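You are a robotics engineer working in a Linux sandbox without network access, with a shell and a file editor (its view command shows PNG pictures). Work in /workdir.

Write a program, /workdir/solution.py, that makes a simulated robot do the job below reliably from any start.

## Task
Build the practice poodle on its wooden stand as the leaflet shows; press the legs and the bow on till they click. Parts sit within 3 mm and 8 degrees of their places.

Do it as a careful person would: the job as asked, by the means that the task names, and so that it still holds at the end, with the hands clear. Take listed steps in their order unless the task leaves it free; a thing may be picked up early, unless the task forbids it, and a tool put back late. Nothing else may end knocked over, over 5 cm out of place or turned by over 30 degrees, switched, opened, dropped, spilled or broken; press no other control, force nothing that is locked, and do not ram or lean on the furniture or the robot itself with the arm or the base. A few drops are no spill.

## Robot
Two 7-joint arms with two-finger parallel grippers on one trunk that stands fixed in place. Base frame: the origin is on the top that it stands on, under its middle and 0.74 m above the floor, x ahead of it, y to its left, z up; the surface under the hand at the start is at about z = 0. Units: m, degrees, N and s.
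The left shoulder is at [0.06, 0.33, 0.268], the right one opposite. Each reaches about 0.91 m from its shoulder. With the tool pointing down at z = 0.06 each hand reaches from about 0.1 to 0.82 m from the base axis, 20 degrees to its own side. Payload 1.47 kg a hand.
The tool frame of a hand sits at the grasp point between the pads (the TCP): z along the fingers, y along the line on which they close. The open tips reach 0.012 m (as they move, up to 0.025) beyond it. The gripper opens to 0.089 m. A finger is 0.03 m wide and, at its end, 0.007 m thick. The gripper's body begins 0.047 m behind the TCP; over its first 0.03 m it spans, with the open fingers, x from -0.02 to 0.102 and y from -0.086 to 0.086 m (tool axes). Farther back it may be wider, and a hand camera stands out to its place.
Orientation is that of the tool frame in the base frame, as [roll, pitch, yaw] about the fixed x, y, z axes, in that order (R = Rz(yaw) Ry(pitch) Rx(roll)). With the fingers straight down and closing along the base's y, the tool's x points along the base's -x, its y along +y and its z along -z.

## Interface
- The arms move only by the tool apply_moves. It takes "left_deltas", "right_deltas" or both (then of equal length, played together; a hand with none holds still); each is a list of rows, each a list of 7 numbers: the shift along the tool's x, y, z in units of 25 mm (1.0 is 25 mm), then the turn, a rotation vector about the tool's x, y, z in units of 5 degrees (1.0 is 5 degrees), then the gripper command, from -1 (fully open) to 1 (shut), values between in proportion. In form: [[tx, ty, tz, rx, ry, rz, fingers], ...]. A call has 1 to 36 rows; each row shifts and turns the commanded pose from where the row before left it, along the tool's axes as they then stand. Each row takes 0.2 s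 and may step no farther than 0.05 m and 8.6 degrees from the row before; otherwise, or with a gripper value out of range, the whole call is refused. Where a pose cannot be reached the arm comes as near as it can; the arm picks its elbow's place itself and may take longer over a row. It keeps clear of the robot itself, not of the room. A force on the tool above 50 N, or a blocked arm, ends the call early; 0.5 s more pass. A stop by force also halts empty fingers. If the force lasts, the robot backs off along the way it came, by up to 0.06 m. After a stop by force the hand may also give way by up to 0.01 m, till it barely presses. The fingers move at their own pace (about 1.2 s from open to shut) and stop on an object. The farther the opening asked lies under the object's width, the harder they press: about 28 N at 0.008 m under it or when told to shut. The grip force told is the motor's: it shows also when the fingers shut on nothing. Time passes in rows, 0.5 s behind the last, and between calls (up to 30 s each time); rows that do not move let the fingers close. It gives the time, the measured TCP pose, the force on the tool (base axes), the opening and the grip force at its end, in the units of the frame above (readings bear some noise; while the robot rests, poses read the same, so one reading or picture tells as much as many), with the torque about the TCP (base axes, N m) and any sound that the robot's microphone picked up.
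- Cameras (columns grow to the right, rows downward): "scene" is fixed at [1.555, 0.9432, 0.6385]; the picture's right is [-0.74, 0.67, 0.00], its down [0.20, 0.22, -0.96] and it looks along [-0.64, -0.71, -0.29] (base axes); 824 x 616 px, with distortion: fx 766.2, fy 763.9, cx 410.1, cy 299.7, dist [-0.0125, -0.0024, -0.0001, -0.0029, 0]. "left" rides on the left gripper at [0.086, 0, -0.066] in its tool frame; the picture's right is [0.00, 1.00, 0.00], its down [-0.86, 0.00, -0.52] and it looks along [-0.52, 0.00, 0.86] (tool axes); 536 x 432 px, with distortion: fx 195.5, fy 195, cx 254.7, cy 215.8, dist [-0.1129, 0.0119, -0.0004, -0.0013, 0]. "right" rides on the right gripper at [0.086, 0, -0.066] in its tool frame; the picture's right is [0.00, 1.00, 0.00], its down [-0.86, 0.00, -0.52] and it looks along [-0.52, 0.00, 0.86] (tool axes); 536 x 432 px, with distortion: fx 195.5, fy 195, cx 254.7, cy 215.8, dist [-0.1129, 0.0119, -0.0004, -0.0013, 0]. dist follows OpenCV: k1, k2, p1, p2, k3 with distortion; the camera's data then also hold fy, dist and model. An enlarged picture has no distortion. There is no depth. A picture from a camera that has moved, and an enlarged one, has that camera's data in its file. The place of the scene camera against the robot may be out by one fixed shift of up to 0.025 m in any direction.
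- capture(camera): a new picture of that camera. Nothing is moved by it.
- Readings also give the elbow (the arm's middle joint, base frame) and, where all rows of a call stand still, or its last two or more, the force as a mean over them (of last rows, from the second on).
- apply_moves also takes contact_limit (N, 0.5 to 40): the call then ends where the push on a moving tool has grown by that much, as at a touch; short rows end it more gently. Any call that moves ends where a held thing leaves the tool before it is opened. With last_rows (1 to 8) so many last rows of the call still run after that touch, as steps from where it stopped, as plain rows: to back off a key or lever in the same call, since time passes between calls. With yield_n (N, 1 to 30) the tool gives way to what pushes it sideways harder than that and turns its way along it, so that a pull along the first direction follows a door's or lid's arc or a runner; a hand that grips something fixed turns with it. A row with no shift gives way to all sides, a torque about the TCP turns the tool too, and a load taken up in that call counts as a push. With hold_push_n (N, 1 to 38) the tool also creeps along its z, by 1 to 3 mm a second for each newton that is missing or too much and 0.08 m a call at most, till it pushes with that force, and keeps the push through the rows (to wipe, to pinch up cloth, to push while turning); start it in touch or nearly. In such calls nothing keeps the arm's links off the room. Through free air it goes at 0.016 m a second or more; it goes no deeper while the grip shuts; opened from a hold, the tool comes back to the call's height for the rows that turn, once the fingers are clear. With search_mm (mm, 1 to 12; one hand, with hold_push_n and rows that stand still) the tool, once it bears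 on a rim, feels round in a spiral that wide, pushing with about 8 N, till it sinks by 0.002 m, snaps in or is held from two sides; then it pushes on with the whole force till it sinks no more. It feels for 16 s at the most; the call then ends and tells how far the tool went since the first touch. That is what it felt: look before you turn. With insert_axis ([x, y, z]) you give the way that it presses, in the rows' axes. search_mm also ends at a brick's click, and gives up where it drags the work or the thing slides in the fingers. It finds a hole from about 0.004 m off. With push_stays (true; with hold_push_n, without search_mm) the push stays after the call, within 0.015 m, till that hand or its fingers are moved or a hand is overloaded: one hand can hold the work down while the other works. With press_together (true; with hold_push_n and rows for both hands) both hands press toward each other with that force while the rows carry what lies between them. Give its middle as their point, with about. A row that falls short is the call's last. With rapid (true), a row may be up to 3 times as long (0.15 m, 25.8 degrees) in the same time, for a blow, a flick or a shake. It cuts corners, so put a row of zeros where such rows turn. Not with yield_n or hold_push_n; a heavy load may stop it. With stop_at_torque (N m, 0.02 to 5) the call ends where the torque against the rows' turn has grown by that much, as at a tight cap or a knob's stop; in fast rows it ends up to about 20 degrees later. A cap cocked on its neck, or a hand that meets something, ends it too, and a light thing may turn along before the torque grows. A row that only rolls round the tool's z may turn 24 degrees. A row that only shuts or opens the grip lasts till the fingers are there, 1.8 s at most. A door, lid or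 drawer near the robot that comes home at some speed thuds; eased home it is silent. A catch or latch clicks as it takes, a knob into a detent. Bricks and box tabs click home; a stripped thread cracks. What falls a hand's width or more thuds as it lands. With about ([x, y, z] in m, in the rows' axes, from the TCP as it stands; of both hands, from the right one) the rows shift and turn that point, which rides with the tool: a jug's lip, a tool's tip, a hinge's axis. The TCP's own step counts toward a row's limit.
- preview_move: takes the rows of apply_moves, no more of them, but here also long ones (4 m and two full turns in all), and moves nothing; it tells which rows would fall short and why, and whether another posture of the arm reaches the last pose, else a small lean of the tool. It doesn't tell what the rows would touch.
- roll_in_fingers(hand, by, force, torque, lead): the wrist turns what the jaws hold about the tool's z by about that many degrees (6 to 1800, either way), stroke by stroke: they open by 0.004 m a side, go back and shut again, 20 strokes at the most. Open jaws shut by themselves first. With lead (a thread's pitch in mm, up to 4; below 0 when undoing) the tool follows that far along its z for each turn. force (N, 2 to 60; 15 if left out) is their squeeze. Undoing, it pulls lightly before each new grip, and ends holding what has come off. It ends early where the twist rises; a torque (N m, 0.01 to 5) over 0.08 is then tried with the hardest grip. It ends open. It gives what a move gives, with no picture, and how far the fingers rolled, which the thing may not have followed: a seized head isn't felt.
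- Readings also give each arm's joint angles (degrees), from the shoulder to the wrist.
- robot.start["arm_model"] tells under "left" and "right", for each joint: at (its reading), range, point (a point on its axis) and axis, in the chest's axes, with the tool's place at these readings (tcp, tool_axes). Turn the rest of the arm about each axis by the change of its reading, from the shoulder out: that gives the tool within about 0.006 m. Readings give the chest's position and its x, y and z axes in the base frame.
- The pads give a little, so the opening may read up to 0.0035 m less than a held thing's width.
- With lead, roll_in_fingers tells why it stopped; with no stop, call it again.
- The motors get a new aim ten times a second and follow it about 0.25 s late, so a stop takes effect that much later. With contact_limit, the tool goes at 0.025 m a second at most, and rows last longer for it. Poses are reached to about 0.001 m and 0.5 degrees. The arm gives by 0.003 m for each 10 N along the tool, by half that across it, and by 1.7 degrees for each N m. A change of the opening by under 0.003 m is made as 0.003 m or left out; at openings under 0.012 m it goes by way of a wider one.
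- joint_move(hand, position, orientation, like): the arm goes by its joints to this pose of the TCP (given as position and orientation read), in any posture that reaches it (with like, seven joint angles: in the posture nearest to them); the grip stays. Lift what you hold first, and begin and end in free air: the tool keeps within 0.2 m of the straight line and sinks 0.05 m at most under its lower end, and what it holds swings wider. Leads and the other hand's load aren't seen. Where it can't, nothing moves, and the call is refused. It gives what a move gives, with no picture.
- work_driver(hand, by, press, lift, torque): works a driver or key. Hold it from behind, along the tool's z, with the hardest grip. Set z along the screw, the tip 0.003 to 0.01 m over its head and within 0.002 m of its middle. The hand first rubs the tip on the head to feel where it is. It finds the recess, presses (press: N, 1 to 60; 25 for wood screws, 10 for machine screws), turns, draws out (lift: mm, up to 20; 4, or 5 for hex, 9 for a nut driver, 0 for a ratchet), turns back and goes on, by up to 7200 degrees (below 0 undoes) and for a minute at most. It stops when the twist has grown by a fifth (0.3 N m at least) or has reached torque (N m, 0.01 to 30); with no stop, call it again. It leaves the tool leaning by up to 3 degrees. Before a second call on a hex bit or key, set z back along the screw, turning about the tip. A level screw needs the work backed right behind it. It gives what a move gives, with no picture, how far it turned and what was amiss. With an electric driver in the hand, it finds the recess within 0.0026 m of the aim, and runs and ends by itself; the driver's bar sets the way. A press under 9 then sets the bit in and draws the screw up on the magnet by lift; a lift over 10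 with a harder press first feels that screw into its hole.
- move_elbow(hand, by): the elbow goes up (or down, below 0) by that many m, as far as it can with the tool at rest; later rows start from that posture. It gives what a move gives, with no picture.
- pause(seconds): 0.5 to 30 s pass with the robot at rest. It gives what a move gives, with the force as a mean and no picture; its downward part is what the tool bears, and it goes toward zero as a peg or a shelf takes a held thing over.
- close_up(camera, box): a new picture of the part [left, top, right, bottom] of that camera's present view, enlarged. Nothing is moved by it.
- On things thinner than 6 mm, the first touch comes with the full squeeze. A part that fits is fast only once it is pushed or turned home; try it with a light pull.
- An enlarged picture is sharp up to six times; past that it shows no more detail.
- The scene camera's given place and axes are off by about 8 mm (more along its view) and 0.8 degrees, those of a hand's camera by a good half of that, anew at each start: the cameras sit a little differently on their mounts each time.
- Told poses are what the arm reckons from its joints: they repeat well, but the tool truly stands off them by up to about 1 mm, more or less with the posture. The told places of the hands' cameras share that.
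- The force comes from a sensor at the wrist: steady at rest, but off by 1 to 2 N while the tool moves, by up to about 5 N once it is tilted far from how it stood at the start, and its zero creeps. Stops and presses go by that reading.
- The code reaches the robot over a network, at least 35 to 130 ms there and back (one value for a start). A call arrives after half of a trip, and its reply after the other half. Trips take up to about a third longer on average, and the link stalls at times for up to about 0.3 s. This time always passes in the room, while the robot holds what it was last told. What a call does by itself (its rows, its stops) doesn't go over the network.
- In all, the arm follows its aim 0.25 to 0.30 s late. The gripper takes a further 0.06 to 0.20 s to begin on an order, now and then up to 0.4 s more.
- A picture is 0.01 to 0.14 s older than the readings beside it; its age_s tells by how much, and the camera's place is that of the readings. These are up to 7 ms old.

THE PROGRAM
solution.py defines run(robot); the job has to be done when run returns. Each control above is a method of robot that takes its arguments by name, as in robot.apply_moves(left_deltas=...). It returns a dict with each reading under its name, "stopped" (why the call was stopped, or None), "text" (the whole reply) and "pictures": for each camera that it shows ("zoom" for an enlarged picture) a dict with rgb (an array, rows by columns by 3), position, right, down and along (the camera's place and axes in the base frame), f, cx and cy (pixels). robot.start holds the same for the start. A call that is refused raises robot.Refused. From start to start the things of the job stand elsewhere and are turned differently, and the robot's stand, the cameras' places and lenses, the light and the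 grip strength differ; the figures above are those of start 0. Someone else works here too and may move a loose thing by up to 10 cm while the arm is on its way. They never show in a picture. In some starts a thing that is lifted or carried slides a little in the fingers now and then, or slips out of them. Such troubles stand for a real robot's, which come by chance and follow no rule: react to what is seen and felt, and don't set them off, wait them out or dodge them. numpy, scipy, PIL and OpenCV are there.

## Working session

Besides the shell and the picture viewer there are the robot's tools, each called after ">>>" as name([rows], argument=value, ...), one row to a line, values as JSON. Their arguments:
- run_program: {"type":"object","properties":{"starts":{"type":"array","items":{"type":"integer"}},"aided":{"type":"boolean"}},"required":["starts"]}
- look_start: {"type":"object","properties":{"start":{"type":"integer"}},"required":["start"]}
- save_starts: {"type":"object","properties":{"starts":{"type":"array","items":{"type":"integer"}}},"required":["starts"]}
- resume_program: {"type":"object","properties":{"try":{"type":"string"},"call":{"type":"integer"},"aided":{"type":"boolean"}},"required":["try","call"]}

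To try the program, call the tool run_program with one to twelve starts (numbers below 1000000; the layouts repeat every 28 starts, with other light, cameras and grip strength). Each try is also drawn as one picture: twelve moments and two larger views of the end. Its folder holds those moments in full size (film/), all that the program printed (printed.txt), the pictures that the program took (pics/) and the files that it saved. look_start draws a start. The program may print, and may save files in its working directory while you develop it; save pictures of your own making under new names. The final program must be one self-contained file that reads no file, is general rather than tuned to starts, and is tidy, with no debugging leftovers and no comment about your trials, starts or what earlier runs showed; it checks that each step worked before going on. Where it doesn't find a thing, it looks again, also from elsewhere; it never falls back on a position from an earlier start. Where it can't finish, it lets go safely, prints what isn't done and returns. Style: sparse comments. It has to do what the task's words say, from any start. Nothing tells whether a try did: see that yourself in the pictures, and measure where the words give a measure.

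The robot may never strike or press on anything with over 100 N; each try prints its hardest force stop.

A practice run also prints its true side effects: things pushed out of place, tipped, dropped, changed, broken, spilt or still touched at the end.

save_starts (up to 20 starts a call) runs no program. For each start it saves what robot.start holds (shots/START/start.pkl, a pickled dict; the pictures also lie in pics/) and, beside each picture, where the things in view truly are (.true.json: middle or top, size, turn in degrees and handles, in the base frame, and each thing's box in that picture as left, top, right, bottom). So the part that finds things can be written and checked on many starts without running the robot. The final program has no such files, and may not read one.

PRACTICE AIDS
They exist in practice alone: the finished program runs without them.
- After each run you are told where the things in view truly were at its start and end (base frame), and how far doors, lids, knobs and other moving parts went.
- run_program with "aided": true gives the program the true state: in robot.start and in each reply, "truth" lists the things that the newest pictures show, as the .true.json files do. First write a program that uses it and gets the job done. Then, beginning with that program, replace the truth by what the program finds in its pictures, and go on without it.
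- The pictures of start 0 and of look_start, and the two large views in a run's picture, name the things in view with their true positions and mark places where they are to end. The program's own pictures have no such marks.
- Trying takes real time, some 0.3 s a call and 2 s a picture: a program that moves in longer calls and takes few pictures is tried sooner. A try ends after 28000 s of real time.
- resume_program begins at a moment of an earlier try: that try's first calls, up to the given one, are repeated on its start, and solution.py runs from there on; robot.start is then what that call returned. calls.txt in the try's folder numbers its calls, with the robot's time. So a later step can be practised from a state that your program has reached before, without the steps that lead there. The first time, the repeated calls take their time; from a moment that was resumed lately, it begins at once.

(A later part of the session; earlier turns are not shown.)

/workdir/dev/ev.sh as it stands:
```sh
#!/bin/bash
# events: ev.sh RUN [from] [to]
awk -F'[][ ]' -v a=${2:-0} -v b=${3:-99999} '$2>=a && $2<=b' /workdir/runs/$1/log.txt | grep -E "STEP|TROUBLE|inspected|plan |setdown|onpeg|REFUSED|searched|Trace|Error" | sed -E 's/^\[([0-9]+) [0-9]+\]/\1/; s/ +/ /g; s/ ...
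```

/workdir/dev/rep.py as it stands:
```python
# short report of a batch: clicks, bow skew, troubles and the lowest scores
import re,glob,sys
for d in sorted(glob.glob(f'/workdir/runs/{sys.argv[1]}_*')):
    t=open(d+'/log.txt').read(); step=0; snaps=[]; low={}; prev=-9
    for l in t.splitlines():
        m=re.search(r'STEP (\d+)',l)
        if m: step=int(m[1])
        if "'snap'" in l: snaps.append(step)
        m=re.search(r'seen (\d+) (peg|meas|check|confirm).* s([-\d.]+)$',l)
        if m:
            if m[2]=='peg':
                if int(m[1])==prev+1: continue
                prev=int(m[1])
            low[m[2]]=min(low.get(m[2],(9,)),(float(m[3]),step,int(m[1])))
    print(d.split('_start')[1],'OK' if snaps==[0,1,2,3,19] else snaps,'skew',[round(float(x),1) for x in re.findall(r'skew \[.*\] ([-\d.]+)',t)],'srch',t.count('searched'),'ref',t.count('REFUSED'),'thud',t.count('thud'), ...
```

>>> run_program(starts=[2800,2830,2859,2888,2917,2947,2976,3005,3036,3065,3094,3123])

```text
start 2800: the program ran to its end; ended at 1142 s after 746 calls; force stops 0; side effects: none; picture: runs/034_start2800/film.png
truly, at the start (base frame, m): poodle stand middle [0.544, 0.043, 0.019], turned -89.0 degrees; ankle pompom middle [0.532, -0.324, 0.018], turned 85.0 degrees; ankle pompom middle [0.536, -0.269, 0.018], turned 85.0 degrees; ankle pompom middle [0.541, -0.214, 0.018], turned 85.0 degrees; ankle pompom middle [0.545, -0.159, 0.018], turned 85.0 degrees; poodle body middle [0.398, -0.248, 0.064], turned 85.0 degrees; hip rosette middle [0.469, -0.319, 0.014], turned 85.0 degrees; hip rosette middle [0.474, -0.259, 0.014], turned 85.0 degrees; poodle tail middle [0.48, -0.154, 0.032], turned 85.0 degrees; tail pompom middle [0.478, -0.204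, 0.02], turned 85.0 degrees; neck ruff middle [0.64, 0.234, 0.016], turned 82.0 degrees; poodle collar middle [0.485, 0.486, 0.006], turned 20.0 degrees; poodle head middle [0.454, 0.275, 0.041], turned 82.0 degrees; poodle ear middle [0.53, 0.239, 0.025], turned 82.0 degrees; poodle ear middle [0.598, 0.303, 0.025], turned 85.0 degrees; topknot middle [0.478, 0.401, 0.015], turned -85.0 degrees
truly, at the end (base frame, m): poodle stand middle [0.544, 0.042, 0.019], turned -90.0 degrees; ankle pompom middle [0.564, -0.006, 0.048], turned 115.0 degrees; ankle pompom middle [0.563, 0.091, 0.048], turned 55.0 degrees; ankle pompom middle [0.524, -0.006, 0.048], turned 66.0 degrees; ankle pompom middle [0.524, 0.09, 0.048], turned 85.0 degrees; poodle body middle [0.544, 0.043, 0.163], turned 90.0 degrees; hip rosette middle [0.56, 0.005, 0.176], turned 85.0 degrees; hip rosette middle [0.529, 0.005, 0.176], turned 41.0 degrees; poodle tail middle [0.544, -0.028, 0.192], turned 100.0 degrees; tail pompom middle [0.545, -0.028, 0.222], turned 100.0 degrees; neck ruff middle [0.544, 0.096, 0.184], turned 68.0 degrees; poodle collar middle [0.355, 0.684, -0.687], turned -171.0 degrees; poodle head middle [0.454, 0.275, 0.041], turned 82.0 degrees; poodle ear middle [0.53, 0.239, 0.025], turned 82.0 degrees; poodle ear middle [0.598, 0.303, 0.025], turned 85.0 degrees; topknot middle [0.478, 0.401, 0.015], turned -85.0 degrees
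ankle pompom: the ankle pompom has moved
collar: stopped (left hand): the held thing left the tool; the commanded pose is now the measured one
collar: no collar was found
collar: no collar was found
collar: no collar was found
collar: no collar was found
collar: no collar was found
collar: no collar was found
collar: no collar was found
collar: no collar was found
collar: no collar was found
collar: no collar was found
collar: no collar was found
Stopped: the collar could not be put on.
Not done: collar, head, ear, ear, topknot, bow
real 1407 cpu 183 calls [746, 1141.9] pics 269

start 2830: the program ran to its end; ended at 737 s after 514 calls; force stops 0; side effects: none; picture: runs/034_start2830/film.png
truly, at the start (base frame, m): poodle stand middle [0.525, 0.005, 0.019], turned 87.0 degrees; ankle pompom middle [0.542, -0.378, 0.018], turned 87.0 degrees; ankle pompom middle [0.545, -0.323, 0.018], turned 87.0 degrees; ankle pompom middle [0.549, -0.268, 0.018], turned 87.0 degrees; ankle pompom middle [0.552, -0.213, 0.018], turned 87.0 degrees; poodle body middle [0.406, -0.305, 0.064], turned 87.0 degrees; hip rosette middle [0.479, -0.374, 0.014], turned 87.0 degrees; hip rosette middle [0.483, -0.315, 0.014], turned 87.0 degrees; poodle tail middle [0.487, -0.21, 0.032], turned 87.0 degrees; tail pompom middle [0.486, -0.26, 0.02], turned 87.0 degrees; neck ruff middle [0.654, 0.196, 0.016], turned 81.0 degrees; poodle collar middle [0.658, 0.349, 0.01], turned 71.0 degrees; poodle head middle [0.469, 0.241, 0.041], turned 81.0 degrees; poodle ear middle [0.544, 0.203, 0.025], turned 81.0 degrees; poodle ear middle [0.594, 0.379, 0.025], turned 107.0 degrees; topknot middle [0.518, 0.348, 0.015], turned 162.0 degrees
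truly, at the end (base frame, m): poodle stand middle [0.525, 0.005, 0.019], turned 87.0 degrees; ankle pompom middle [0.543, -0.045, 0.048], turned 97.0 degrees; ankle pompom middle [0.548, 0.051, 0.048], turned 53.0 degrees; ankle pompom middle [0.503, -0.042, 0.048], turned 67.0 degrees; ankle pompom middle [0.509, 0.054, 0.048], turned 83.0 degrees; poodle body middle [0.526, 0.005, 0.163], turned 87.0 degrees; hip rosette middle [0.539, -0.034, 0.176], turned 83.0 degrees; hip rosette middle [0.508, -0.032, 0.176], turned 38.0 degrees; poodle tail middle [0.522, -0.066, 0.192], turned 113.0 degrees; tail pompom middle [0.522, -0.066, 0.222], turned 97.0 degrees; neck ruff middle [0.528, 0.056, 0.184], turned 63.0 degrees; poodle collar middle [0.528, 0.057, 0.201], turned -23.0 degrees; poodle head middle [0.529, 0.072, 0.245], turned 87.0 degrees; poodle ear middle [0.494, 0.058, 0.233], turned 93.0 degrees; poodle ear middle [0.562, 0.054, 0.233], turned -151.0 degrees; topknot middle [0.528, 0.056, 0.259], turned 128.0 degrees
real 982 cpu 35 calls [514, 737.4] pics 166

start 2859: the program ran to its end; ended at 760 s after 525 calls; force stops 0; side effects: none; picture: runs/034_start2859/film.png
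truly, at the start (base frame, m): poodle stand middle [0.535, 0.097, 0.019], turned 103.0 degrees; ankle pompom middle [0.572, -0.28, 0.018], turned 88.0 degrees; ankle pompom middle [0.573, -0.225, 0.018], turned 88.0 degrees; ankle pompom middle [0.575, -0.17, 0.018], turned 88.0 degrees; ankle pompom middle [0.576, -0.115, 0.018], turned 88.0 degrees; poodle body middle [0.433, -0.211, 0.064], turned 88.0 degrees; hip rosette middle [0.509, -0.278, 0.014], turned 88.0 degrees; hip rosette middle [0.51, -0.218, 0.014], turned 88.0 degrees; poodle tail middle [0.511, -0.113, 0.032], turned 88.0 degrees; tail pompom middle [0.512, -0.163, 0.02], turned 88.0 degrees; neck ruff middle [0.619, 0.3, 0.016], turned 88.0 degrees; poodle collar middle [0.627, 0.414, 0.01], turned -143.0 degrees; poodle head middle [0.429, 0.322, 0.041], turned 88.0 degrees; poodle ear middle [0.509, 0.294, 0.025], turned 88.0 degrees; poodle ear middle [0.532, 0.331, 0.025], turned -180.0 degrees; topknot middle [0.548, 0.524, 0.011], turned 18.0 degrees
truly, at the end (base frame, m): poodle stand middle [0.535, 0.097, 0.019], turned 103.0 degrees; ankle pompom middle [0.564, 0.055, 0.048], turned 117.0 degrees; ankle pompom middle [0.543, 0.148, 0.048], turned 72.0 degrees; ankle pompom middle [0.527, 0.046, 0.048], turned 95.0 degrees; ankle pompom middle [0.505, 0.139, 0.048], turned 86.0 degrees; poodle body middle [0.535, 0.097, 0.163], turned 103.0 degrees; hip rosette middle [0.558, 0.064, 0.176], turned 101.0 degrees; hip rosette middle [0.528, 0.057, 0.176], turned 41.0 degrees; poodle tail middle [0.551, 0.028, 0.192], turned 117.0 degrees; tail pompom middle [0.551, 0.029, 0.222], turned 117.0 degrees; neck ruff middle [0.523, 0.147, 0.184], turned 64.0 degrees; poodle collar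 middle [0.523, 0.148, 0.201], turned -175.0 degrees; poodle head middle [0.519, 0.164, 0.245], turned 103.0 degrees; poodle ear middle [0.489, 0.14, 0.233], turned 102.0 degrees; poodle ear middle [0.557, 0.156, 0.233], turned -155.0 degrees; topknot middle [0.523, 0.148, 0.259], turned -72.0 degrees
real 1079 cpu 49 calls [525, 759.6] pics 173

start 2888: the program ran to its end; ended at 742 s after 493 calls; force stops 0; side effects: none; picture: runs/034_start2888/film.png
truly, at the start (base frame, m): poodle stand middle [0.466, 0.044, 0.019], turned 83.0 degrees; ankle pompom middle [0.526, -0.339, 0.018], turned 89.0 degrees; ankle pompom middle [0.527, -0.284, 0.018], turned 89.0 degrees; ankle pompom middle [0.528, -0.229, 0.018], turned 89.0 degrees; ankle pompom middle [0.529, -0.174, 0.018], turned 89.0 degrees; poodle body middle [0.388, -0.271, 0.064], turned 89.0 degrees; hip rosette middle [0.463, -0.338, 0.014], turned 89.0 degrees; hip rosette middle [0.464, -0.278, 0.014], turned 89.0 degrees; poodle tail middle [0.464, -0.173, 0.032], turned 89.0 degrees; tail pompom middle [0.466, -0.223, 0.02], turned 89.0 degrees; neck ruff middle [0.573, 0.244, 0.016], turned 89.0 degrees; poodle collar middle [0.575, 0.328, 0.01], turned 116.0 degrees; poodle head middle [0.384, 0.264, 0.041], turned 89.0 degrees; poodle ear middle [0.463, 0.236, 0.025], turned 89.0 degrees; poodle ear middle [0.464, 0.291, 0.025], turned 89.0 degrees; topknot middle [0.575, 0.467, 0.011], turned 77.0 degrees
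truly, at the end (base frame, m): poodle stand middle [0.467, 0.043, 0.019], turned 83.0 degrees; ankle pompom middle [0.481, -0.006, 0.048], turned 96.0 degrees; ankle pompom middle [0.492, 0.088, 0.048], turned 51.0 degrees; ankle pompom middle [0.44, -0.001, 0.048], turned 79.0 degrees; ankle pompom middle [0.453, 0.094, 0.048], turned 82.0 degrees; poodle body middle [0.467, 0.043, 0.163], turned 82.0 degrees; hip rosette middle [0.477, 0.003, 0.176], turned 82.0 degrees; hip rosette middle [0.447, 0.007, 0.176], turned 37.0 degrees; poodle tail middle [0.458, -0.027, 0.192], turned 115.0 degrees; tail pompom middle [0.458, -0.027, 0.222], turned 113.0 degrees; neck ruff middle [0.473, 0.095, 0.184], turned 66.0 degrees; poodle collar middle [0.474, 0.094, 0.201], turned 93.0 degrees; poodle head middle [0.476, 0.111, 0.245], turned 83.0 degrees; poodle ear middle [0.44, 0.099, 0.233], turned 94.0 degrees; poodle ear middle [0.508, 0.09, 0.233], turned 82.0 degrees; topknot middle [0.474, 0.095, 0.259], turned -20.0 degrees
real 1003 cpu 37 calls [493, 741.8] pics 164

start 2917: the program ran to its end; ended at 762 s after 526 calls; force stops 0; side effects: none; picture: runs/034_start2917/film.png
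truly, at the start (base frame, m): poodle stand middle [0.484, 0.061, 0.019], turned 87.0 degrees; ankle pompom middle [0.497, -0.32, 0.018], turned 82.0 degrees; ankle pompom middle [0.504, -0.266, 0.018], turned 82.0 degrees; ankle pompom middle [0.511, -0.211, 0.018], turned 82.0 degrees; ankle pompom middle [0.518, -0.157, 0.018], turned 82.0 degrees; poodle body middle [0.367, -0.237, 0.064], turned 82.0 degrees; hip rosette middle [0.434, -0.312, 0.014], turned 82.0 degrees; hip rosette middle [0.442, -0.253, 0.014], turned 82.0 degrees; poodle tail middle [0.454, -0.148, 0.032], turned 82.0 degrees; tail pompom middle [0.449, -0.198, 0.02], turned 82.0 degrees; neck ruff middle [0.619, 0.252, 0.016], turned 83.0 degrees; poodle collar middle [0.54, 0.318, 0.01], turned -148.0 degrees; poodle head middle [0.432, 0.291, 0.041], turned 83.0 degrees; poodle ear middle [0.509, 0.255, 0.025], turned 83.0 degrees; poodle ear middle [0.653, 0.386, 0.025], turned 113.0 degrees; topknot middle [0.489, 0.377, 0.015], turned 84.0 degrees
truly, at the end (base frame, m): poodle stand middle [0.484, 0.061, 0.019], turned 87.0 degrees; ankle pompom middle [0.501, 0.012, 0.048], turned 93.0 degrees; ankle pompom middle [0.507, 0.108, 0.048], turned 49.0 degrees; ankle pompom middle [0.461, 0.014, 0.048], turned 78.0 degrees; ankle pompom middle [0.466, 0.11, 0.048], turned 78.0 degrees; poodle body middle [0.484, 0.061, 0.163], turned 86.0 degrees; hip rosette middle [0.497, 0.022, 0.176], turned 78.0 degrees; hip rosette middle [0.466, 0.024, 0.176], turned 37.0 degrees; poodle tail middle [0.48, -0.01, 0.192], turned 94.0 degrees; tail pompom middle [0.479, -0.01, 0.222], turned 104.0 degrees; neck ruff middle [0.488, 0.112, 0.184], turned 44.0 degrees; poodle collar middle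 [0.487, 0.112, 0.201], turned 179.0 degrees; poodle head middle [0.488, 0.129, 0.245], turned 87.0 degrees; poodle ear middle [0.453, 0.115, 0.233], turned 94.0 degrees; poodle ear middle [0.521, 0.11, 0.233], turned 110.0 degrees; topknot middle [0.487, 0.113, 0.259], turned 63.0 degrees
topknot: the topknot has moved
real 1088 cpu 39 calls [526, 761.6] pics 172

start 2947: the program ran to its end; ended at 992 s after 622 calls; force stops 0; side effects: none; picture: runs/034_start2947/film.png
truly, at the start (base frame, m): poodle stand middle [0.486, 0.092, 0.019], turned 91.0 degrees; ankle pompom middle [0.553, -0.272, 0.018], turned 94.0 degrees; ankle pompom middle [0.549, -0.217, 0.018], turned 94.0 degrees; ankle pompom middle [0.545, -0.162, 0.018], turned 94.0 degrees; ankle pompom middle [0.541, -0.107, 0.018], turned 94.0 degrees; poodle body middle [0.408, -0.217, 0.064], turned 94.0 degrees; hip rosette middle [0.49, -0.276, 0.014], turned 94.0 degrees; hip rosette middle [0.486, -0.217, 0.014], turned 94.0 degrees; poodle tail middle [0.476, -0.112, 0.032], turned 94.0 degrees; tail pompom middle [0.482, -0.162, 0.02], turned 94.0 degrees; neck ruff middle [0.562, 0.295, 0.016], turned 92.0 degrees; poodle collar middle [0.525, 0.462, 0.01], turned 130.0 degrees; poodle head middle [0.372, 0.304, 0.041], turned 92.0 degrees; poodle ear middle [0.452, 0.281, 0.025], turned 92.0 degrees; poodle ear middle [0.503, 0.341, 0.025], turned -16.0 degrees; topknot middle [0.56, 0.4, 0.015], turned 178.0 degrees
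truly, at the end (base frame, m): poodle stand middle [0.485, 0.09, 0.019], turned 91.0 degrees; ankle pompom middle [0.506, 0.043, 0.048], turned 128.0 degrees; ankle pompom middle [0.505, 0.139, 0.048], turned 50.0 degrees; ankle pompom middle [0.466, 0.042, 0.048], turned 80.0 degrees; ankle pompom middle [0.464, 0.138, 0.048], turned 80.0 degrees; poodle body middle [0.485, 0.09, 0.163], turned 92.0 degrees; hip rosette middle [0.502, 0.053, 0.176], turned 96.0 degrees; hip rosette middle [0.471, 0.052, 0.176], turned 36.0 degrees; poodle tail middle [0.487, 0.019, 0.192], turned 102.0 degrees; tail pompom middle [0.488, 0.019, 0.222], turned 125.0 degrees; neck ruff middle [0.484, 0.142, 0.184], turned 64.0 degrees; poodle collar middle [0.484, 0.141, 0.201], turned 6.0 degrees; poodle head middle [0.483, 0.157, 0.245], turned 92.0 degrees; poodle ear middle [0.449, 0.141, 0.233], turned 93.0 degrees; poodle ear middle [0.518, 0.142, 0.233], turned -14.0 degrees; topknot middle [0.484, 0.141, 0.259], turned 136.0 degrees
head: stopped in row 9 (left hand): the held thing left the tool; the commanded pose is now the measured one
bow: stopped in row 13 (left hand): the held thing left the tool; the commanded pose is now the measured one
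bow: stopped in row 6 (left hand): the held thing left the tool; the commanded pose is now the measured one
real 1369 cpu 113 calls [622, 992.0] pics 201

start 2976: the program ran to its end; ended at 799 s after 530 calls; force stops 0; side effects: none; picture: runs/034_start2976/film.png
truly, at the start (base frame, m): poodle stand middle [0.526, 0.05, 0.019], turned -94.0 degrees; ankle pompom middle [0.535, -0.342, 0.018], turned 86.0 degrees; ankle pompom middle [0.538, -0.287, 0.018], turned 86.0 degrees; ankle pompom middle [0.542, -0.232, 0.018], turned 86.0 degrees; ankle pompom middle [0.545, -0.177, 0.018], turned 86.0 degrees; poodle body middle [0.399, -0.268, 0.064], turned 86.0 degrees; hip rosette middle [0.472, -0.338, 0.014], turned 86.0 degrees; hip rosette middle [0.476, -0.278, 0.014], turned 86.0 degrees; poodle tail middle [0.481, -0.173, 0.032], turned 86.0 degrees; tail pompom middle [0.479, -0.223, 0.02], turned 86.0 degrees; neck ruff middle [0.605, 0.251, 0.016], turned 87.0 degrees; poodle collar middle [0.545, 0.406, 0.01], turned -57.0 degrees; poodle head middle [0.416, 0.276, 0.041], turned 87.0 degrees; poodle ear middle [0.495, 0.246, 0.025], turned 87.0 degrees; poodle ear middle [0.435, 0.463, 0.021], turned 7.0 degrees; topknot middle [0.627, 0.409, 0.015], turned 39.0 degrees
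truly, at the end (base frame, m): poodle stand middle [0.526, 0.05, 0.019], turned -94.0 degrees; ankle pompom middle [0.543, 0.001, 0.048], turned 92.0 degrees; ankle pompom middle [0.549, 0.097, 0.048], turned 51.0 degrees; ankle pompom middle [0.503, 0.004, 0.048], turned 82.0 degrees; ankle pompom middle [0.509, 0.099, 0.048], turned 82.0 degrees; poodle body middle [0.526, 0.05, 0.163], turned 86.0 degrees; hip rosette middle [0.539, 0.012, 0.176], turned 82.0 degrees; hip rosette middle [0.509, 0.014, 0.176], turned 37.0 degrees; poodle tail middle [0.522, -0.02, 0.192], turned 112.0 degrees; tail pompom middle [0.522, -0.02, 0.222], turned 113.0 degrees; neck ruff middle [0.53, 0.101, 0.184], turned 67.0 degrees; poodle collar middle [0.53, 0.101, 0.201], turned -151.0 degrees; poodle head middle [0.531, 0.118, 0.245], turned 86.0 degrees; poodle ear middle [0.496, 0.104, 0.233], turned 96.0 degrees; poodle ear middle [0.564, 0.099, 0.233], turned -86.0 degrees; topknot middle [0.53, 0.102, 0.259], turned -71.0 degrees
real 1104 cpu 52 calls [530, 798.7] pics 172

start 3005: the program ran to its end; ended at 819 s after 542 calls; force stops 0; side effects: none; picture: runs/034_start3005/film.png
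truly, at the start (base frame, m): poodle stand middle [0.482, 0.011, 0.019], turned 88.0 degrees; ankle pompom middle [0.549, -0.385, 0.018], turned 89.0 degrees; ankle pompom middle [0.55, -0.33, 0.018], turned 89.0 degrees; ankle pompom middle [0.55, -0.275, 0.018], turned 89.0 degrees; ankle pompom middle [0.551, -0.22, 0.018], turned 89.0 degrees; poodle body middle [0.41, -0.318, 0.064], turned 89.0 degrees; hip rosette middle [0.486, -0.384, 0.014], turned 89.0 degrees; hip rosette middle [0.487, -0.324, 0.014], turned 89.0 degrees; poodle tail middle [0.486, -0.219, 0.032], turned 89.0 degrees; tail pompom middle [0.487, -0.269, 0.02], turned 89.0 degrees; neck ruff middle [0.615, 0.197, 0.016], turned 87.0 degrees; poodle collar middle [0.54, 0.307, 0.01], turned -82.0 degrees; poodle head middle [0.426, 0.223, 0.041], turned 87.0 degrees; poodle ear middle [0.505, 0.193, 0.025], turned 87.0 degrees; poodle ear middle [0.562, 0.259, 0.025], turned 83.0 degrees; topknot middle [0.459, 0.307, 0.015], turned -81.0 degrees
truly, at the end (base frame, m): poodle stand middle [0.482, 0.011, 0.019], turned 88.0 degrees; ankle pompom middle [0.499, -0.038, 0.048], turned 117.0 degrees; ankle pompom middle [0.503, 0.059, 0.048], turned 44.0 degrees; ankle pompom middle [0.459, -0.037, 0.048], turned -168.0 degrees; ankle pompom middle [0.463, 0.06, 0.048], turned 76.0 degrees; poodle body middle [0.482, 0.011, 0.163], turned 88.0 degrees; hip rosette middle [0.496, -0.027, 0.176], turned 82.0 degrees; hip rosette middle [0.466, -0.026, 0.176], turned 69.0 degrees; poodle tail middle [0.48, -0.06, 0.192], turned 163.0 degrees; tail pompom middle [0.48, -0.059, 0.222], turned 148.0 degrees; neck ruff middle [0.484, 0.063, 0.184], turned 70.0 degrees; poodle collar middle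 [0.484, 0.063, 0.201], turned -99.0 degrees; poodle head middle [0.484, 0.079, 0.245], turned 89.0 degrees; poodle ear middle [0.45, 0.063, 0.233], turned 99.0 degrees; poodle ear middle [0.518, 0.062, 0.233], turned 97.0 degrees; topknot middle [0.484, 0.063, 0.259], turned -112.0 degrees
real 1087 cpu 57 calls [542, 818.8] pics 177

start 3036: the program ran to its end; ended at 750 s after 528 calls; force stops 0; side effects: none; picture: runs/034_start3036/film.png
truly, at the start (base frame, m): poodle stand middle [0.509, -0.011, 0.019], turned 87.0 degrees; ankle pompom middle [0.528, -0.352, 0.018], turned 85.0 degrees; ankle pompom middle [0.533, -0.298, 0.018], turned 85.0 degrees; ankle pompom middle [0.538, -0.243, 0.018], turned 85.0 degrees; ankle pompom middle [0.543, -0.188, 0.018], turned 85.0 degrees; poodle body middle [0.394, -0.275, 0.064], turned 85.0 degrees; hip rosette middle [0.465, -0.347, 0.014], turned 85.0 degrees; hip rosette middle [0.471, -0.287, 0.014], turned 85.0 degrees; poodle tail middle [0.478, -0.182, 0.032], turned 85.0 degrees; tail pompom middle [0.476, -0.232, 0.02], turned 85.0 degrees; neck ruff middle [0.622, 0.181, 0.016], turned 79.0 degrees; poodle collar middle [0.589, 0.36, 0.01], turned 34.0 degrees; poodle head middle [0.438, 0.232, 0.041], turned 79.0 degrees; poodle ear middle [0.512, 0.191, 0.025], turned 79.0 degrees; poodle ear middle [0.55, 0.27, 0.025], turned 6.0 degrees; topknot middle [0.462, 0.373, 0.015], turned 166.0 degrees
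truly, at the end (base frame, m): poodle stand middle [0.51, -0.011, 0.019], turned 88.0 degrees; ankle pompom middle [0.527, -0.059, 0.048], turned 96.0 degrees; ankle pompom middle [0.532, 0.037, 0.048], turned 52.0 degrees; ankle pompom middle [0.488, -0.058, 0.048], turned 66.0 degrees; ankle pompom middle [0.492, 0.038, 0.048], turned 82.0 degrees; poodle body middle [0.51, -0.011, 0.163], turned 87.0 degrees; hip rosette middle [0.523, -0.049, 0.176], turned 90.0 degrees; hip rosette middle [0.493, -0.048, 0.176], turned 38.0 degrees; poodle tail middle [0.507, -0.081, 0.192], turned 113.0 degrees; tail pompom middle [0.507, -0.081, 0.222], turned 97.0 degrees; neck ruff middle [0.513, 0.041, 0.184], turned 63.0 degrees; poodle collar middle [0.512, 0.041, 0.201], turned -74.0 degrees; poodle head middle [0.513, 0.057, 0.245], turned 87.0 degrees; poodle ear middle [0.479, 0.043, 0.233], turned 91.0 degrees; poodle ear middle [0.547, 0.04, 0.233], turned 5.0 degrees; topknot middle [0.512, 0.041, 0.259], turned 58.0 degrees
hip rosette: the hip rosette has moved
real 1006 cpu 40 calls [528, 750.1] pics 173

start 3065: the program ran to its end; ended at 717 s after 509 calls; force stops 0; side effects: none; picture: runs/034_start3065/film.png
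truly, at the start (base frame, m): poodle stand middle [0.5, 0.04, 0.019], turned 100.0 degrees; ankle pompom middle [0.576, -0.317, 0.018], turned 96.0 degrees; ankle pompom middle [0.57, -0.262, 0.018], turned 96.0 degrees; ankle pompom middle [0.565, -0.207, 0.018], turned 96.0 degrees; ankle pompom middle [0.56, -0.153, 0.018], turned 96.0 degrees; poodle body middle [0.43, -0.266, 0.064], turned 96.0 degrees; hip rosette middle [0.513, -0.323, 0.014], turned 96.0 degrees; hip rosette middle [0.507, -0.263, 0.014], turned 96.0 degrees; poodle tail middle [0.495, -0.159, 0.032], turned 96.0 degrees; tail pompom middle [0.502, -0.209, 0.02], turned 96.0 degrees; neck ruff middle [0.552, 0.255, 0.016], turned 94.0 degrees; poodle collar middle [0.447, 0.4, 0.01], turned 52.0 degrees; poodle head middle [0.362, 0.258, 0.041], turned 94.0 degrees; poodle ear middle [0.443, 0.237, 0.025], turned 94.0 degrees; poodle ear middle [0.455, 0.477, 0.021], turned 11.0 degrees; topknot middle [0.383, 0.351, 0.015], turned -73.0 degrees
truly, at the end (base frame, m): poodle stand middle [0.5, 0.04, 0.019], turned 99.0 degrees; ankle pompom middle [0.528, -0.004, 0.048], turned 121.0 degrees; ankle pompom middle [0.512, 0.09, 0.048], turned 59.0 degrees; ankle pompom middle [0.489, -0.01, 0.048], turned 74.0 degrees; ankle pompom middle [0.473, 0.085, 0.048], turned 74.0 degrees; poodle body middle [0.501, 0.04, 0.163], turned 99.0 degrees; hip rosette middle [0.522, 0.005, 0.176], turned 105.0 degrees; hip rosette middle [0.492, 0.001, 0.176], turned 45.0 degrees; poodle tail middle [0.512, -0.029, 0.192], turned 134.0 degrees; tail pompom middle [0.513, -0.03, 0.222], turned 118.0 degrees; neck ruff middle [0.492, 0.092, 0.184], turned 73.0 degrees; poodle collar middle [0.492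, 0.091, 0.201], turned -60.0 degrees; poodle head middle [0.49, 0.108, 0.245], turned 99.0 degrees; poodle ear middle [0.459, 0.086, 0.233], turned 118.0 degrees; poodle ear middle [0.526, 0.097, 0.233], turned 6.0 degrees; topknot middle [0.492, 0.092, 0.259], turned -94.0 degrees
real 959 cpu 37 calls [509, 716.9] pics 165

start 3094: the program ran to its end; ended at 716 s after 490 calls; force stops 0; side effects: none; picture: runs/034_start3094/film.png
truly, at the start (base frame, m): poodle stand middle [0.451, 0.076, 0.019], turned 93.0 degrees; ankle pompom middle [0.543, -0.292, 0.018], turned 92.0 degrees; ankle pompom middle [0.542, -0.237, 0.018], turned 92.0 degrees; ankle pompom middle [0.54, -0.182, 0.018], turned 92.0 degrees; ankle pompom middle [0.538, -0.128, 0.018], turned 92.0 degrees; poodle body middle [0.402, -0.232, 0.064], turned 92.0 degrees; hip rosette middle [0.48, -0.294, 0.014], turned 92.0 degrees; hip rosette middle [0.479, -0.234, 0.014], turned 92.0 degrees; poodle tail middle [0.474, -0.129, 0.032], turned 92.0 degrees; tail pompom middle [0.477, -0.179, 0.02], turned 92.0 degrees; neck ruff middle [0.552, 0.294, 0.016], turned 94.0 degrees; poodle collar middle [0.529, 0.448, 0.01], turned 40.0 degrees; poodle head middle [0.362, 0.298, 0.041], turned 94.0 degrees; poodle ear middle [0.443, 0.277, 0.025], turned 94.0 degrees; poodle ear middle [0.479, 0.37, 0.025], turned -127.0 degrees; topknot middle [0.363, 0.417, 0.015], turned -13.0 degrees
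truly, at the end (base frame, m): poodle stand middle [0.451, 0.076, 0.019], turned 93.0 degrees; ankle pompom middle [0.474, 0.029, 0.048], turned 116.0 degrees; ankle pompom middle [0.468, 0.125, 0.048], turned 51.0 degrees; ankle pompom middle [0.433, 0.026, 0.048], turned 81.0 degrees; ankle pompom middle [0.429, 0.123, 0.048], turned 81.0 degrees; poodle body middle [0.452, 0.076, 0.163], turned 93.0 degrees; hip rosette middle [0.469, 0.04, 0.176], turned 95.0 degrees; hip rosette middle [0.438, 0.038, 0.176], turned 35.0 degrees; poodle tail middle [0.455, 0.006, 0.192], turned 110.0 degrees; tail pompom middle [0.455, 0.006, 0.222], turned 111.0 degrees; neck ruff middle [0.45, 0.129, 0.184], turned 68.0 degrees; poodle collar middle [0.449, 0.129, 0.201], turned -78.0 degrees; poodle head middle [0.449, 0.145, 0.245], turned 93.0 degrees; poodle ear middle [0.415, 0.127, 0.233], turned 112.0 degrees; poodle ear middle [0.484, 0.13, 0.233], turned -123.0 degrees; topknot middle [0.449, 0.128, 0.259], turned -56.0 degrees
real 949 cpu 37 calls [490, 715.8] pics 164

start 3123: the program ran to its end; ended at 700 s after 497 calls; force stops 0; side effects: none; picture: runs/034_start3123/film.png
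truly, at the start (base frame, m): poodle stand middle [0.505, 0.001, 0.019], turned -90.0 degrees; ankle pompom middle [0.547, -0.364, 0.018], turned 95.0 degrees; ankle pompom middle [0.543, -0.31, 0.018], turned 95.0 degrees; ankle pompom middle [0.538, -0.255, 0.018], turned 95.0 degrees; ankle pompom middle [0.534, -0.2, 0.018], turned 95.0 degrees; poodle body middle [0.402, -0.311, 0.064], turned 95.0 degrees; hip rosette middle [0.485, -0.37, 0.014], turned 95.0 degrees; hip rosette middle [0.48, -0.31, 0.014], turned 95.0 degrees; poodle tail middle [0.469, -0.206, 0.032], turned 95.0 degrees; tail pompom middle [0.475, -0.255, 0.02], turned 95.0 degrees; neck ruff middle [0.571, 0.226, 0.016], turned 95.0 degrees; poodle collar middle [0.492, 0.449, 0.006], turned 178.0 degrees; poodle head middle [0.38, 0.227, 0.041], turned 95.0 degrees; poodle ear middle [0.462, 0.207, 0.025], turned 95.0 degrees; poodle ear middle [0.467, 0.355, 0.025], turned -84.0 degrees; topknot middle [0.38, 0.369, 0.015], turned 87.0 degrees
truly, at the end (base frame, m): poodle stand middle [0.505, 0.001, 0.019], turned -90.0 degrees; ankle pompom middle [0.525, -0.047, 0.048], turned 111.0 degrees; ankle pompom middle [0.526, 0.049, 0.048], turned 155.0 degrees; ankle pompom middle [0.484, -0.047, 0.048], turned 64.0 degrees; ankle pompom middle [0.485, 0.049, 0.048], turned 79.0 degrees; poodle body middle [0.505, 0.001, 0.163], turned 90.0 degrees; hip rosette middle [0.521, -0.037, 0.176], turned 95.0 degrees; hip rosette middle [0.49, -0.037, 0.176], turned 109.0 degrees; poodle tail middle [0.505, -0.07, 0.192], turned 125.0 degrees; tail pompom middle [0.506, -0.069, 0.222], turned 108.0 degrees; neck ruff middle [0.506, 0.053, 0.184], turned 79.0 degrees; poodle collar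 middle [0.505, 0.052, 0.201], turned 102.0 degrees; poodle head middle [0.505, 0.069, 0.245], turned 90.0 degrees; poodle ear middle [0.471, 0.053, 0.233], turned 109.0 degrees; poodle ear middle [0.539, 0.053, 0.233], turned -84.0 degrees; topknot middle [0.505, 0.053, 0.259], turned -34.0 degrees
real 918 cpu 37 calls [497, 699.6] pics 164
```

```bash
cd /workdir; python dev/rep.py 034
```

```text
2800 [0, 1, 2, 3] skew [] srch 1 ref 0 thud 3 press 31 meas 0.72@8#87 conf 0.04@7#72 peg 0.68@10#105 chec 0.43@3#45
2830 OK skew [3.3, 2.4, 2.4] srch 0 ref 1 thud 0 press 25 meas 0.72@8#79 conf 0.45@8#81 peg 0.61@19#160 chec 0.38@15#134
2859 OK skew [0.3, 0.1] srch 1 ref 0 thud 0 press 25 meas 0.61@18#150 conf 0.45@8#81 peg 0.64@19#168 chec 0.42@15#134
2888 OK skew [1.3] srch 1 ref 0 thud 0 press 31 meas 0.56@18#150 conf 0.50@8#81 peg 0.60@19#160 chec 0.40@15#134
2917 OK skew [-0.5] srch 3 ref 0 thud 0 press 31 meas 0.70@8#79 conf 0.04@18#151 peg 0.62@19#168 chec 0.36@15#134
2947 OK skew [0.4] srch 2 ref 2 thud 1 press 31 meas 0.68@15#139 conf 0.47@8#81 peg 0.60@19#197 chec 0.40@13#120
2976 OK skew [1.1] srch 1 ref 1 thud 0 press 31 meas 0.67@8#79 conf 0.48@8#81 peg 0.57@19#168 chec 0.40@13#120
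3005 OK skew [-0.8, -0.8] srch 0 ref 0 thud 0 press 31 meas 0.68@15#133 conf 0.47@8#85 peg 0.61@19#172 chec 0.36@15#138
3036 OK skew [1.4, 1.5] srch 0 ref 0 thud 0 press 31 meas 0.71@8#79 conf 0.03@10#95 peg 0.53@19#168 chec 0.38@15#142
3065 OK skew [-0.1, -0.1] srch 0 ref 0 thud 0 press 31 meas 0.72@15#129 conf 0.48@8#81 peg 0.63@19#160 chec 0.39@18#155
3094 OK skew [-0.2] srch 0 ref 1 thud 0 press 25 meas 0.72@8#79 conf 0.51@8#81 peg 0.53@19#160 chec 0.37@18#155
3123 OK skew [-0.1] srch 0 ref 0 thud 0 press 31 meas 0.72@15#129 conf 0.50@8#81 peg 0.62@19#160 chec 0.42@3#45
```

```bash
cd /workdir && for r in 2800 2947; do grep -B5 "TROUBLE stopped" runs/034_start$r/log.txt | grep -v -e " pic " -e TROUBLE | sed -E 's/ +/ /g; s/\[[-0-9, ]+\] *(\{|$)/\1/' | cut -c1-150; done; dev/ev.sh 034_start2800 | grep -m1 "STEP 14" | cut -c1-200;  dev/ev.sh 034_start2947 | grep -E "STEP 1[59]" | cut -c1-330
```

```text
[401 570] seen 132 confirm [-0.5 -0.2 -0. ] 0.79 | collar [484.6 485.7 0. ] 0.0 s0.79
[402 572] l apply 1 {} [485.4 485.6 30.1] [179.8, -0.2, 29.9] F [0.6, 0.0, -0.6] w 32.4 23.4 
[402 572] hold [-0.3 -0.3 0.1] 32.4
[403 575] l apply 14 {} [484.6 485.3 299.4] [179.8, -0.1, 29.9] F [0.4, -0.1, -1.0] w 32.4 23.8 
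[404 577] l joint 0 [472.3 143.8 299.7] [-179.5, -0.2, -28.3] F [0.4, -0.3, -0.7] w 23.2 0.0 {'stopped': 'stopped (left hand): the held thing left the
[404 590] seen 131 confirm [ 0.2 -0.8 -0.1] 0.61 | head [371.9 288.6 4. ] 91.7 s0.61
[405 592] l apply 1 {} [375.6 288.1 72.1] [-180.0, 12.2, 1.6] F [0.5, -0.4, 0.4] w 4.8 25.7 
[405 592] hold [ 0.2 0.2 -0.2] 4.8
[406 594] l apply 15 {} [375. 288.3 238.2] [179.9, 12.0, 1.6] F [0.2, -0.2, 0.2] w 0.0 22.3 {'stopped': 'stopped in row 9 (left hand): the held thing 
--
[549 860] seen 178 confirm [ 0.7 -0.4 -0. ] 0.75 | bow [408.3 518.7 6.7] 100.0 s0.75
[550 862] l apply 1 {} [405.7 533.9 25.6] [180.0, 0.1, 99.8] F [0.2, -0.5, 0.2] w 42.8 17.6 
[550 862] hold [-0.1 0.4 0.4] 42.8
[551 865] l apply 18 {} [405.2 533.5 302.9] [179.8, 0.1, 99.7] F [0.0, -0.6, 0.5] w 35.6 0.1 {'stopped': 'stopped in row 13 (left hand): the held thin
--
[573 908] seen 187 confirm [-0. -0.2 0. ] 0.76 | bow [398.7 565.2 6.7] -91.3 s0.76
[574 910] l apply 1 {} [396.5 581.4 26. ] [-179.7, 0.0, 98.9] F [0.0, -0.6, 0.6] w 42.8 17.3 
[574 910] hold [-0.3 -0.1 0.7] 42.8
[575 911] l apply 18 {} [395.7 581. 118.8] [-179.9, -0.1, 98.9] F [0.2, -0.2, 0.3] w 35.6 0.0 {'stopped': 'stopped in row 6 (left hand): the held thin
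391 STEP 14 collar; 394 plan left 0 1.5 [0. 0. 30] clear [7.4, 6.3] tilt 0.0; 404 T stopped (left hand): the held thing left the tool; the commanded pose is now the mea
394 STEP 15 head; 397 plan left 0 2.0 [10 0. 67] clear [24, 24] tilt 0.0; 406 T stopped in row 9 (left hand): the held thing left the tool; the commanded pose is no
408 STEP 15 head; 425 I [372 251 37] tilt 51 sunk 0.17 0.66 ; 425 plan left 1 0.0 [-0. -0. 68] clear [20, 24] tilt 0.0; 440 setdown [415 -162 4. ] [0.5 -0.2 1. ]; 451 I [416 -162 40] tilt 0.0 sunk 0.0 0.72 
451 STEP 15 head; 455 plan left 0 0.0 [-0. -0. 68] clear [24, 24] tilt 0.0; 475 searched [-2.3 -2.3 0.1]
540 STEP 19 bow; 542 plan left 0 2.25 [-16 0. 18] clear [24, 8.1] tilt 90; 551 T stopped in row 13 (left hand): the held thing left the tool; the commanded pose is n
553 STEP 19 bow; 566 I [397 574 6.7] tilt 0.0 sunk 0.0 0.78 ; 566 plan left 0 2.25 [-16 0. 18] clear [24, 8.1] tilt 90; 575 T stopped in row 6 (left hand): the held thing left the tool; the commanded pose is no
577 STEP 19 bow; 590 I [394 591 6.7] tilt 0.0 sunk 0.0 0.78 ; 590 plan left 0 2.25 [-16 -0. 18] clear [24, 8.1] tilt 90; 600 REFUSED joint_move it found no way there; nothing moved {'hand': 'left', 'position': [; 615 REFUSED joint_move it found no way there; nothing moved {'hand': 'left', 'position': [
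```

>>> save_starts(starts=[5001,5002,5003,5004,5005,5006,5007,5008,5009,5010,5011,5012,5013,5014,5015,5016,5017,5018,5019,5020])

```text
shots/5001: start.pkl, pics/000_scene.true.json, pics/000_right.true.json, pics/000_left.true.json
shots/5002: start.pkl, pics/000_scene.true.json, pics/000_right.true.json, pics/000_left.true.json
shots/5003: start.pkl, pics/000_scene.true.json, pics/000_right.true.json, pics/000_left.true.json
shots/5004: start.pkl, pics/000_scene.true.json, pics/000_right.true.json, pics/000_left.true.json
shots/5005: start.pkl, pics/000_scene.true.json, pics/000_right.true.json, pics/000_left.true.json
shots/5006: start.pkl, pics/000_scene.true.json, pics/000_right.true.json, pics/000_left.true.json
shots/5007: start.pkl, pics/000_scene.true.json, pics/000_right.true.json, pics/000_left.true.json
shots/5008: start.pkl, pics/000_scene.true.json, pics/000_right.true.json, pics/000_left.true.json
shots/5009: start.pkl, pics/000_scene.true.json, pics/000_right.true.json, pics/000_left.true.json
shots/5010: start.pkl, pics/000_scene.true.json, pics/000_right.true.json, pics/000_left.true.json
shots/5011: start.pkl, pics/000_scene.true.json, pics/000_right.true.json, pics/000_left.true.json
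shots/5012: start.pkl, pics/000_scene.true.json, pics/000_right.true.json, pics/000_left.true.json
shots/5013: start.pkl, pics/000_scene.true.json, pics/000_right.true.json, pics/000_left.true.json
shots/5014: start.pkl, pics/000_scene.true.json, pics/000_right.true.json, pics/000_left.true.json
shots/5015: start.pkl, pics/000_scene.true.json, pics/000_right.true.json, pics/000_left.true.json
shots/5016: start.pkl, pics/000_scene.true.json, pics/000_right.true.json, pics/000_left.true.json
shots/5017: start.pkl, pics/000_scene.true.json, pics/000_right.true.json, pics/000_left.true.json
shots/5018: start.pkl, pics/000_scene.true.json, pics/000_right.true.json, pics/000_left.true.json
shots/5019: start.pkl, pics/000_scene.true.json, pics/000_right.true.json, pics/000_left.true.json
shots/5020: start.pkl, pics/000_scene.true.json, pics/000_right.true.json, pics/000_left.true.json
```

>>> save_starts(starts=[5021,5022,5023,5024,5025,5026,5027,5028,5029,5030,5031,5032,5033,5034,5035,5036,5037,5038,5039,5040])

```text
shots/5021: start.pkl, pics/000_scene.true.json, pics/000_right.true.json, pics/000_left.true.json
shots/5022: start.pkl, pics/000_scene.true.json, pics/000_right.true.json, pics/000_left.true.json
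shots/5023: start.pkl, pics/000_scene.true.json, pics/000_right.true.json, pics/000_left.true.json
shots/5024: start.pkl, pics/000_scene.true.json, pics/000_right.true.json, pics/000_left.true.json
shots/5025: start.pkl, pics/000_scene.true.json, pics/000_right.true.json, pics/000_left.true.json
shots/5026: start.pkl, pics/000_scene.true.json, pics/000_right.true.json, pics/000_left.true.json
shots/5027: start.pkl, pics/000_scene.true.json, pics/000_right.true.json, pics/000_left.true.json
shots/5028: start.pkl, pics/000_scene.true.json, pics/000_right.true.json, pics/000_left.true.json
shots/5029: start.pkl, pics/000_scene.true.json, pics/000_right.true.json, pics/000_left.true.json
shots/5030: start.pkl, pics/000_scene.true.json, pics/000_right.true.json, pics/000_left.true.json
shots/5031: start.pkl, pics/000_scene.true.json, pics/000_right.true.json, pics/000_left.true.json
shots/5032: start.pkl, pics/000_scene.true.json, pics/000_right.true.json, pics/000_left.true.json
shots/5033: start.pkl, pics/000_scene.true.json, pics/000_right.true.json, pics/000_left.true.json
shots/5034: start.pkl, pics/000_scene.true.json, pics/000_right.true.json, pics/000_left.true.json
shots/5035: start.pkl, pics/000_scene.true.json, pics/000_right.true.json, pics/000_left.true.json
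shots/5036: start.pkl, pics/000_scene.true.json, pics/000_right.true.json, pics/000_left.true.json
shots/5037: start.pkl, pics/000_scene.true.json, pics/000_right.true.json, pics/000_left.true.json
shots/5038: start.pkl, pics/000_scene.true.json, pics/000_right.true.json, pics/000_left.true.json
shots/5039: start.pkl, pics/000_scene.true.json, pics/000_right.true.json, pics/000_left.true.json
shots/5040: start.pkl, pics/000_scene.true.json, pics/000_right.true.json, pics/000_left.true.json
```

>>> save_starts(starts=[5041,5042,5043,5044,5045,5046,5047,5048,5049,5050,5051,5052,5053,5054,5055,5056,5057,5058,5059,5060])

```text
shots/5041: start.pkl, pics/000_scene.true.json, pics/000_right.true.json, pics/000_left.true.json
shots/5042: start.pkl, pics/000_scene.true.json, pics/000_right.true.json, pics/000_left.true.json
shots/5043: start.pkl, pics/000_scene.true.json, pics/000_right.true.json, pics/000_left.true.json
shots/5044: start.pkl, pics/000_scene.true.json, pics/000_right.true.json, pics/000_left.true.json
shots/5045: start.pkl, pics/000_scene.true.json, pics/000_right.true.json, pics/000_left.true.json
shots/5046: start.pkl, pics/000_scene.true.json, pics/000_right.true.json, pics/000_left.true.json
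shots/5047: start.pkl, pics/000_scene.true.json, pics/000_right.true.json, pics/000_left.true.json
shots/5048: start.pkl, pics/000_scene.true.json, pics/000_right.true.json, pics/000_left.true.json
shots/5049: start.pkl, pics/000_scene.true.json, pics/000_right.true.json, pics/000_left.true.json
shots/5050: start.pkl, pics/000_scene.true.json, pics/000_right.true.json, pics/000_left.true.json
shots/5051: start.pkl, pics/000_scene.true.json, pics/000_right.true.json, pics/000_left.true.json
shots/5052: start.pkl, pics/000_scene.true.json, pics/000_right.true.json, pics/000_left.true.json
shots/5053: start.pkl, pics/000_scene.true.json, pics/000_right.true.json, pics/000_left.true.json
shots/5054: start.pkl, pics/000_scene.true.json, pics/000_right.true.json, pics/000_left.true.json
shots/5055: start.pkl, pics/000_scene.true.json, pics/000_right.true.json, pics/000_left.true.json
shots/5056: start.pkl, pics/000_scene.true.json, pics/000_right.true.json, pics/000_left.true.json
shots/5057: start.pkl, pics/000_scene.true.json, pics/000_right.true.json, pics/000_left.true.json
shots/5058: start.pkl, pics/000_scene.true.json, pics/000_right.true.json, pics/000_left.true.json
shots/5059: start.pkl, pics/000_scene.true.json, pics/000_right.true.json, pics/000_left.true.json
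shots/5060: start.pkl, pics/000_scene.true.json, pics/000_right.true.json, pics/000_left.true.json
```

>>> save_starts(starts=[5061,5062,5063,5064,5065,5066,5067,5068,5069,5070,5071,5072,5073,5074,5075,5076,5077,5078,5079,52])

```text
shots/5061: start.pkl, pics/000_scene.true.json, pics/000_right.true.json, pics/000_left.true.json
shots/5062: start.pkl, pics/000_scene.true.json, pics/000_right.true.json, pics/000_left.true.json
shots/5063: start.pkl, pics/000_scene.true.json, pics/000_right.true.json, pics/000_left.true.json
shots/5064: start.pkl, pics/000_scene.true.json, pics/000_right.true.json, pics/000_left.true.json
shots/5065: start.pkl, pics/000_scene.true.json, pics/000_right.true.json, pics/000_left.true.json
shots/5066: start.pkl, pics/000_scene.true.json, pics/000_right.true.json, pics/000_left.true.json
shots/5067: start.pkl, pics/000_scene.true.json, pics/000_right.true.json, pics/000_left.true.json
shots/5068: start.pkl, pics/000_scene.true.json, pics/000_right.true.json, pics/000_left.true.json
shots/5069: start.pkl, pics/000_scene.true.json, pics/000_right.true.json, pics/000_left.true.json
shots/5070: start.pkl, pics/000_scene.true.json, pics/000_right.true.json, pics/000_left.true.json
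shots/5071: start.pkl, pics/000_scene.true.json, pics/000_right.true.json, pics/000_left.true.json
shots/5072: start.pkl, pics/000_scene.true.json, pics/000_right.true.json, pics/000_left.true.json
shots/5073: start.pkl, pics/000_scene.true.json, pics/000_right.true.json, pics/000_left.true.json
shots/5074: start.pkl, pics/000_scene.true.json, pics/000_right.true.json, pics/000_left.true.json
shots/5075: start.pkl, pics/000_scene.true.json, pics/000_right.true.json, pics/000_left.true.json
shots/5076: start.pkl, pics/000_scene.true.json, pics/000_right.true.json, pics/000_left.true.json
shots/5077: start.pkl, pics/000_scene.true.json, pics/000_right.true.json, pics/000_left.true.json
shots/5078: start.pkl, pics/000_scene.true.json, pics/000_right.true.json, pics/000_left.true.json
shots/5079: start.pkl, pics/000_scene.true.json, pics/000_right.true.json, pics/000_left.true.json
shots/52: start.pkl, pics/000_scene.true.json, pics/000_right.true.json, pics/000_left.true.json
```

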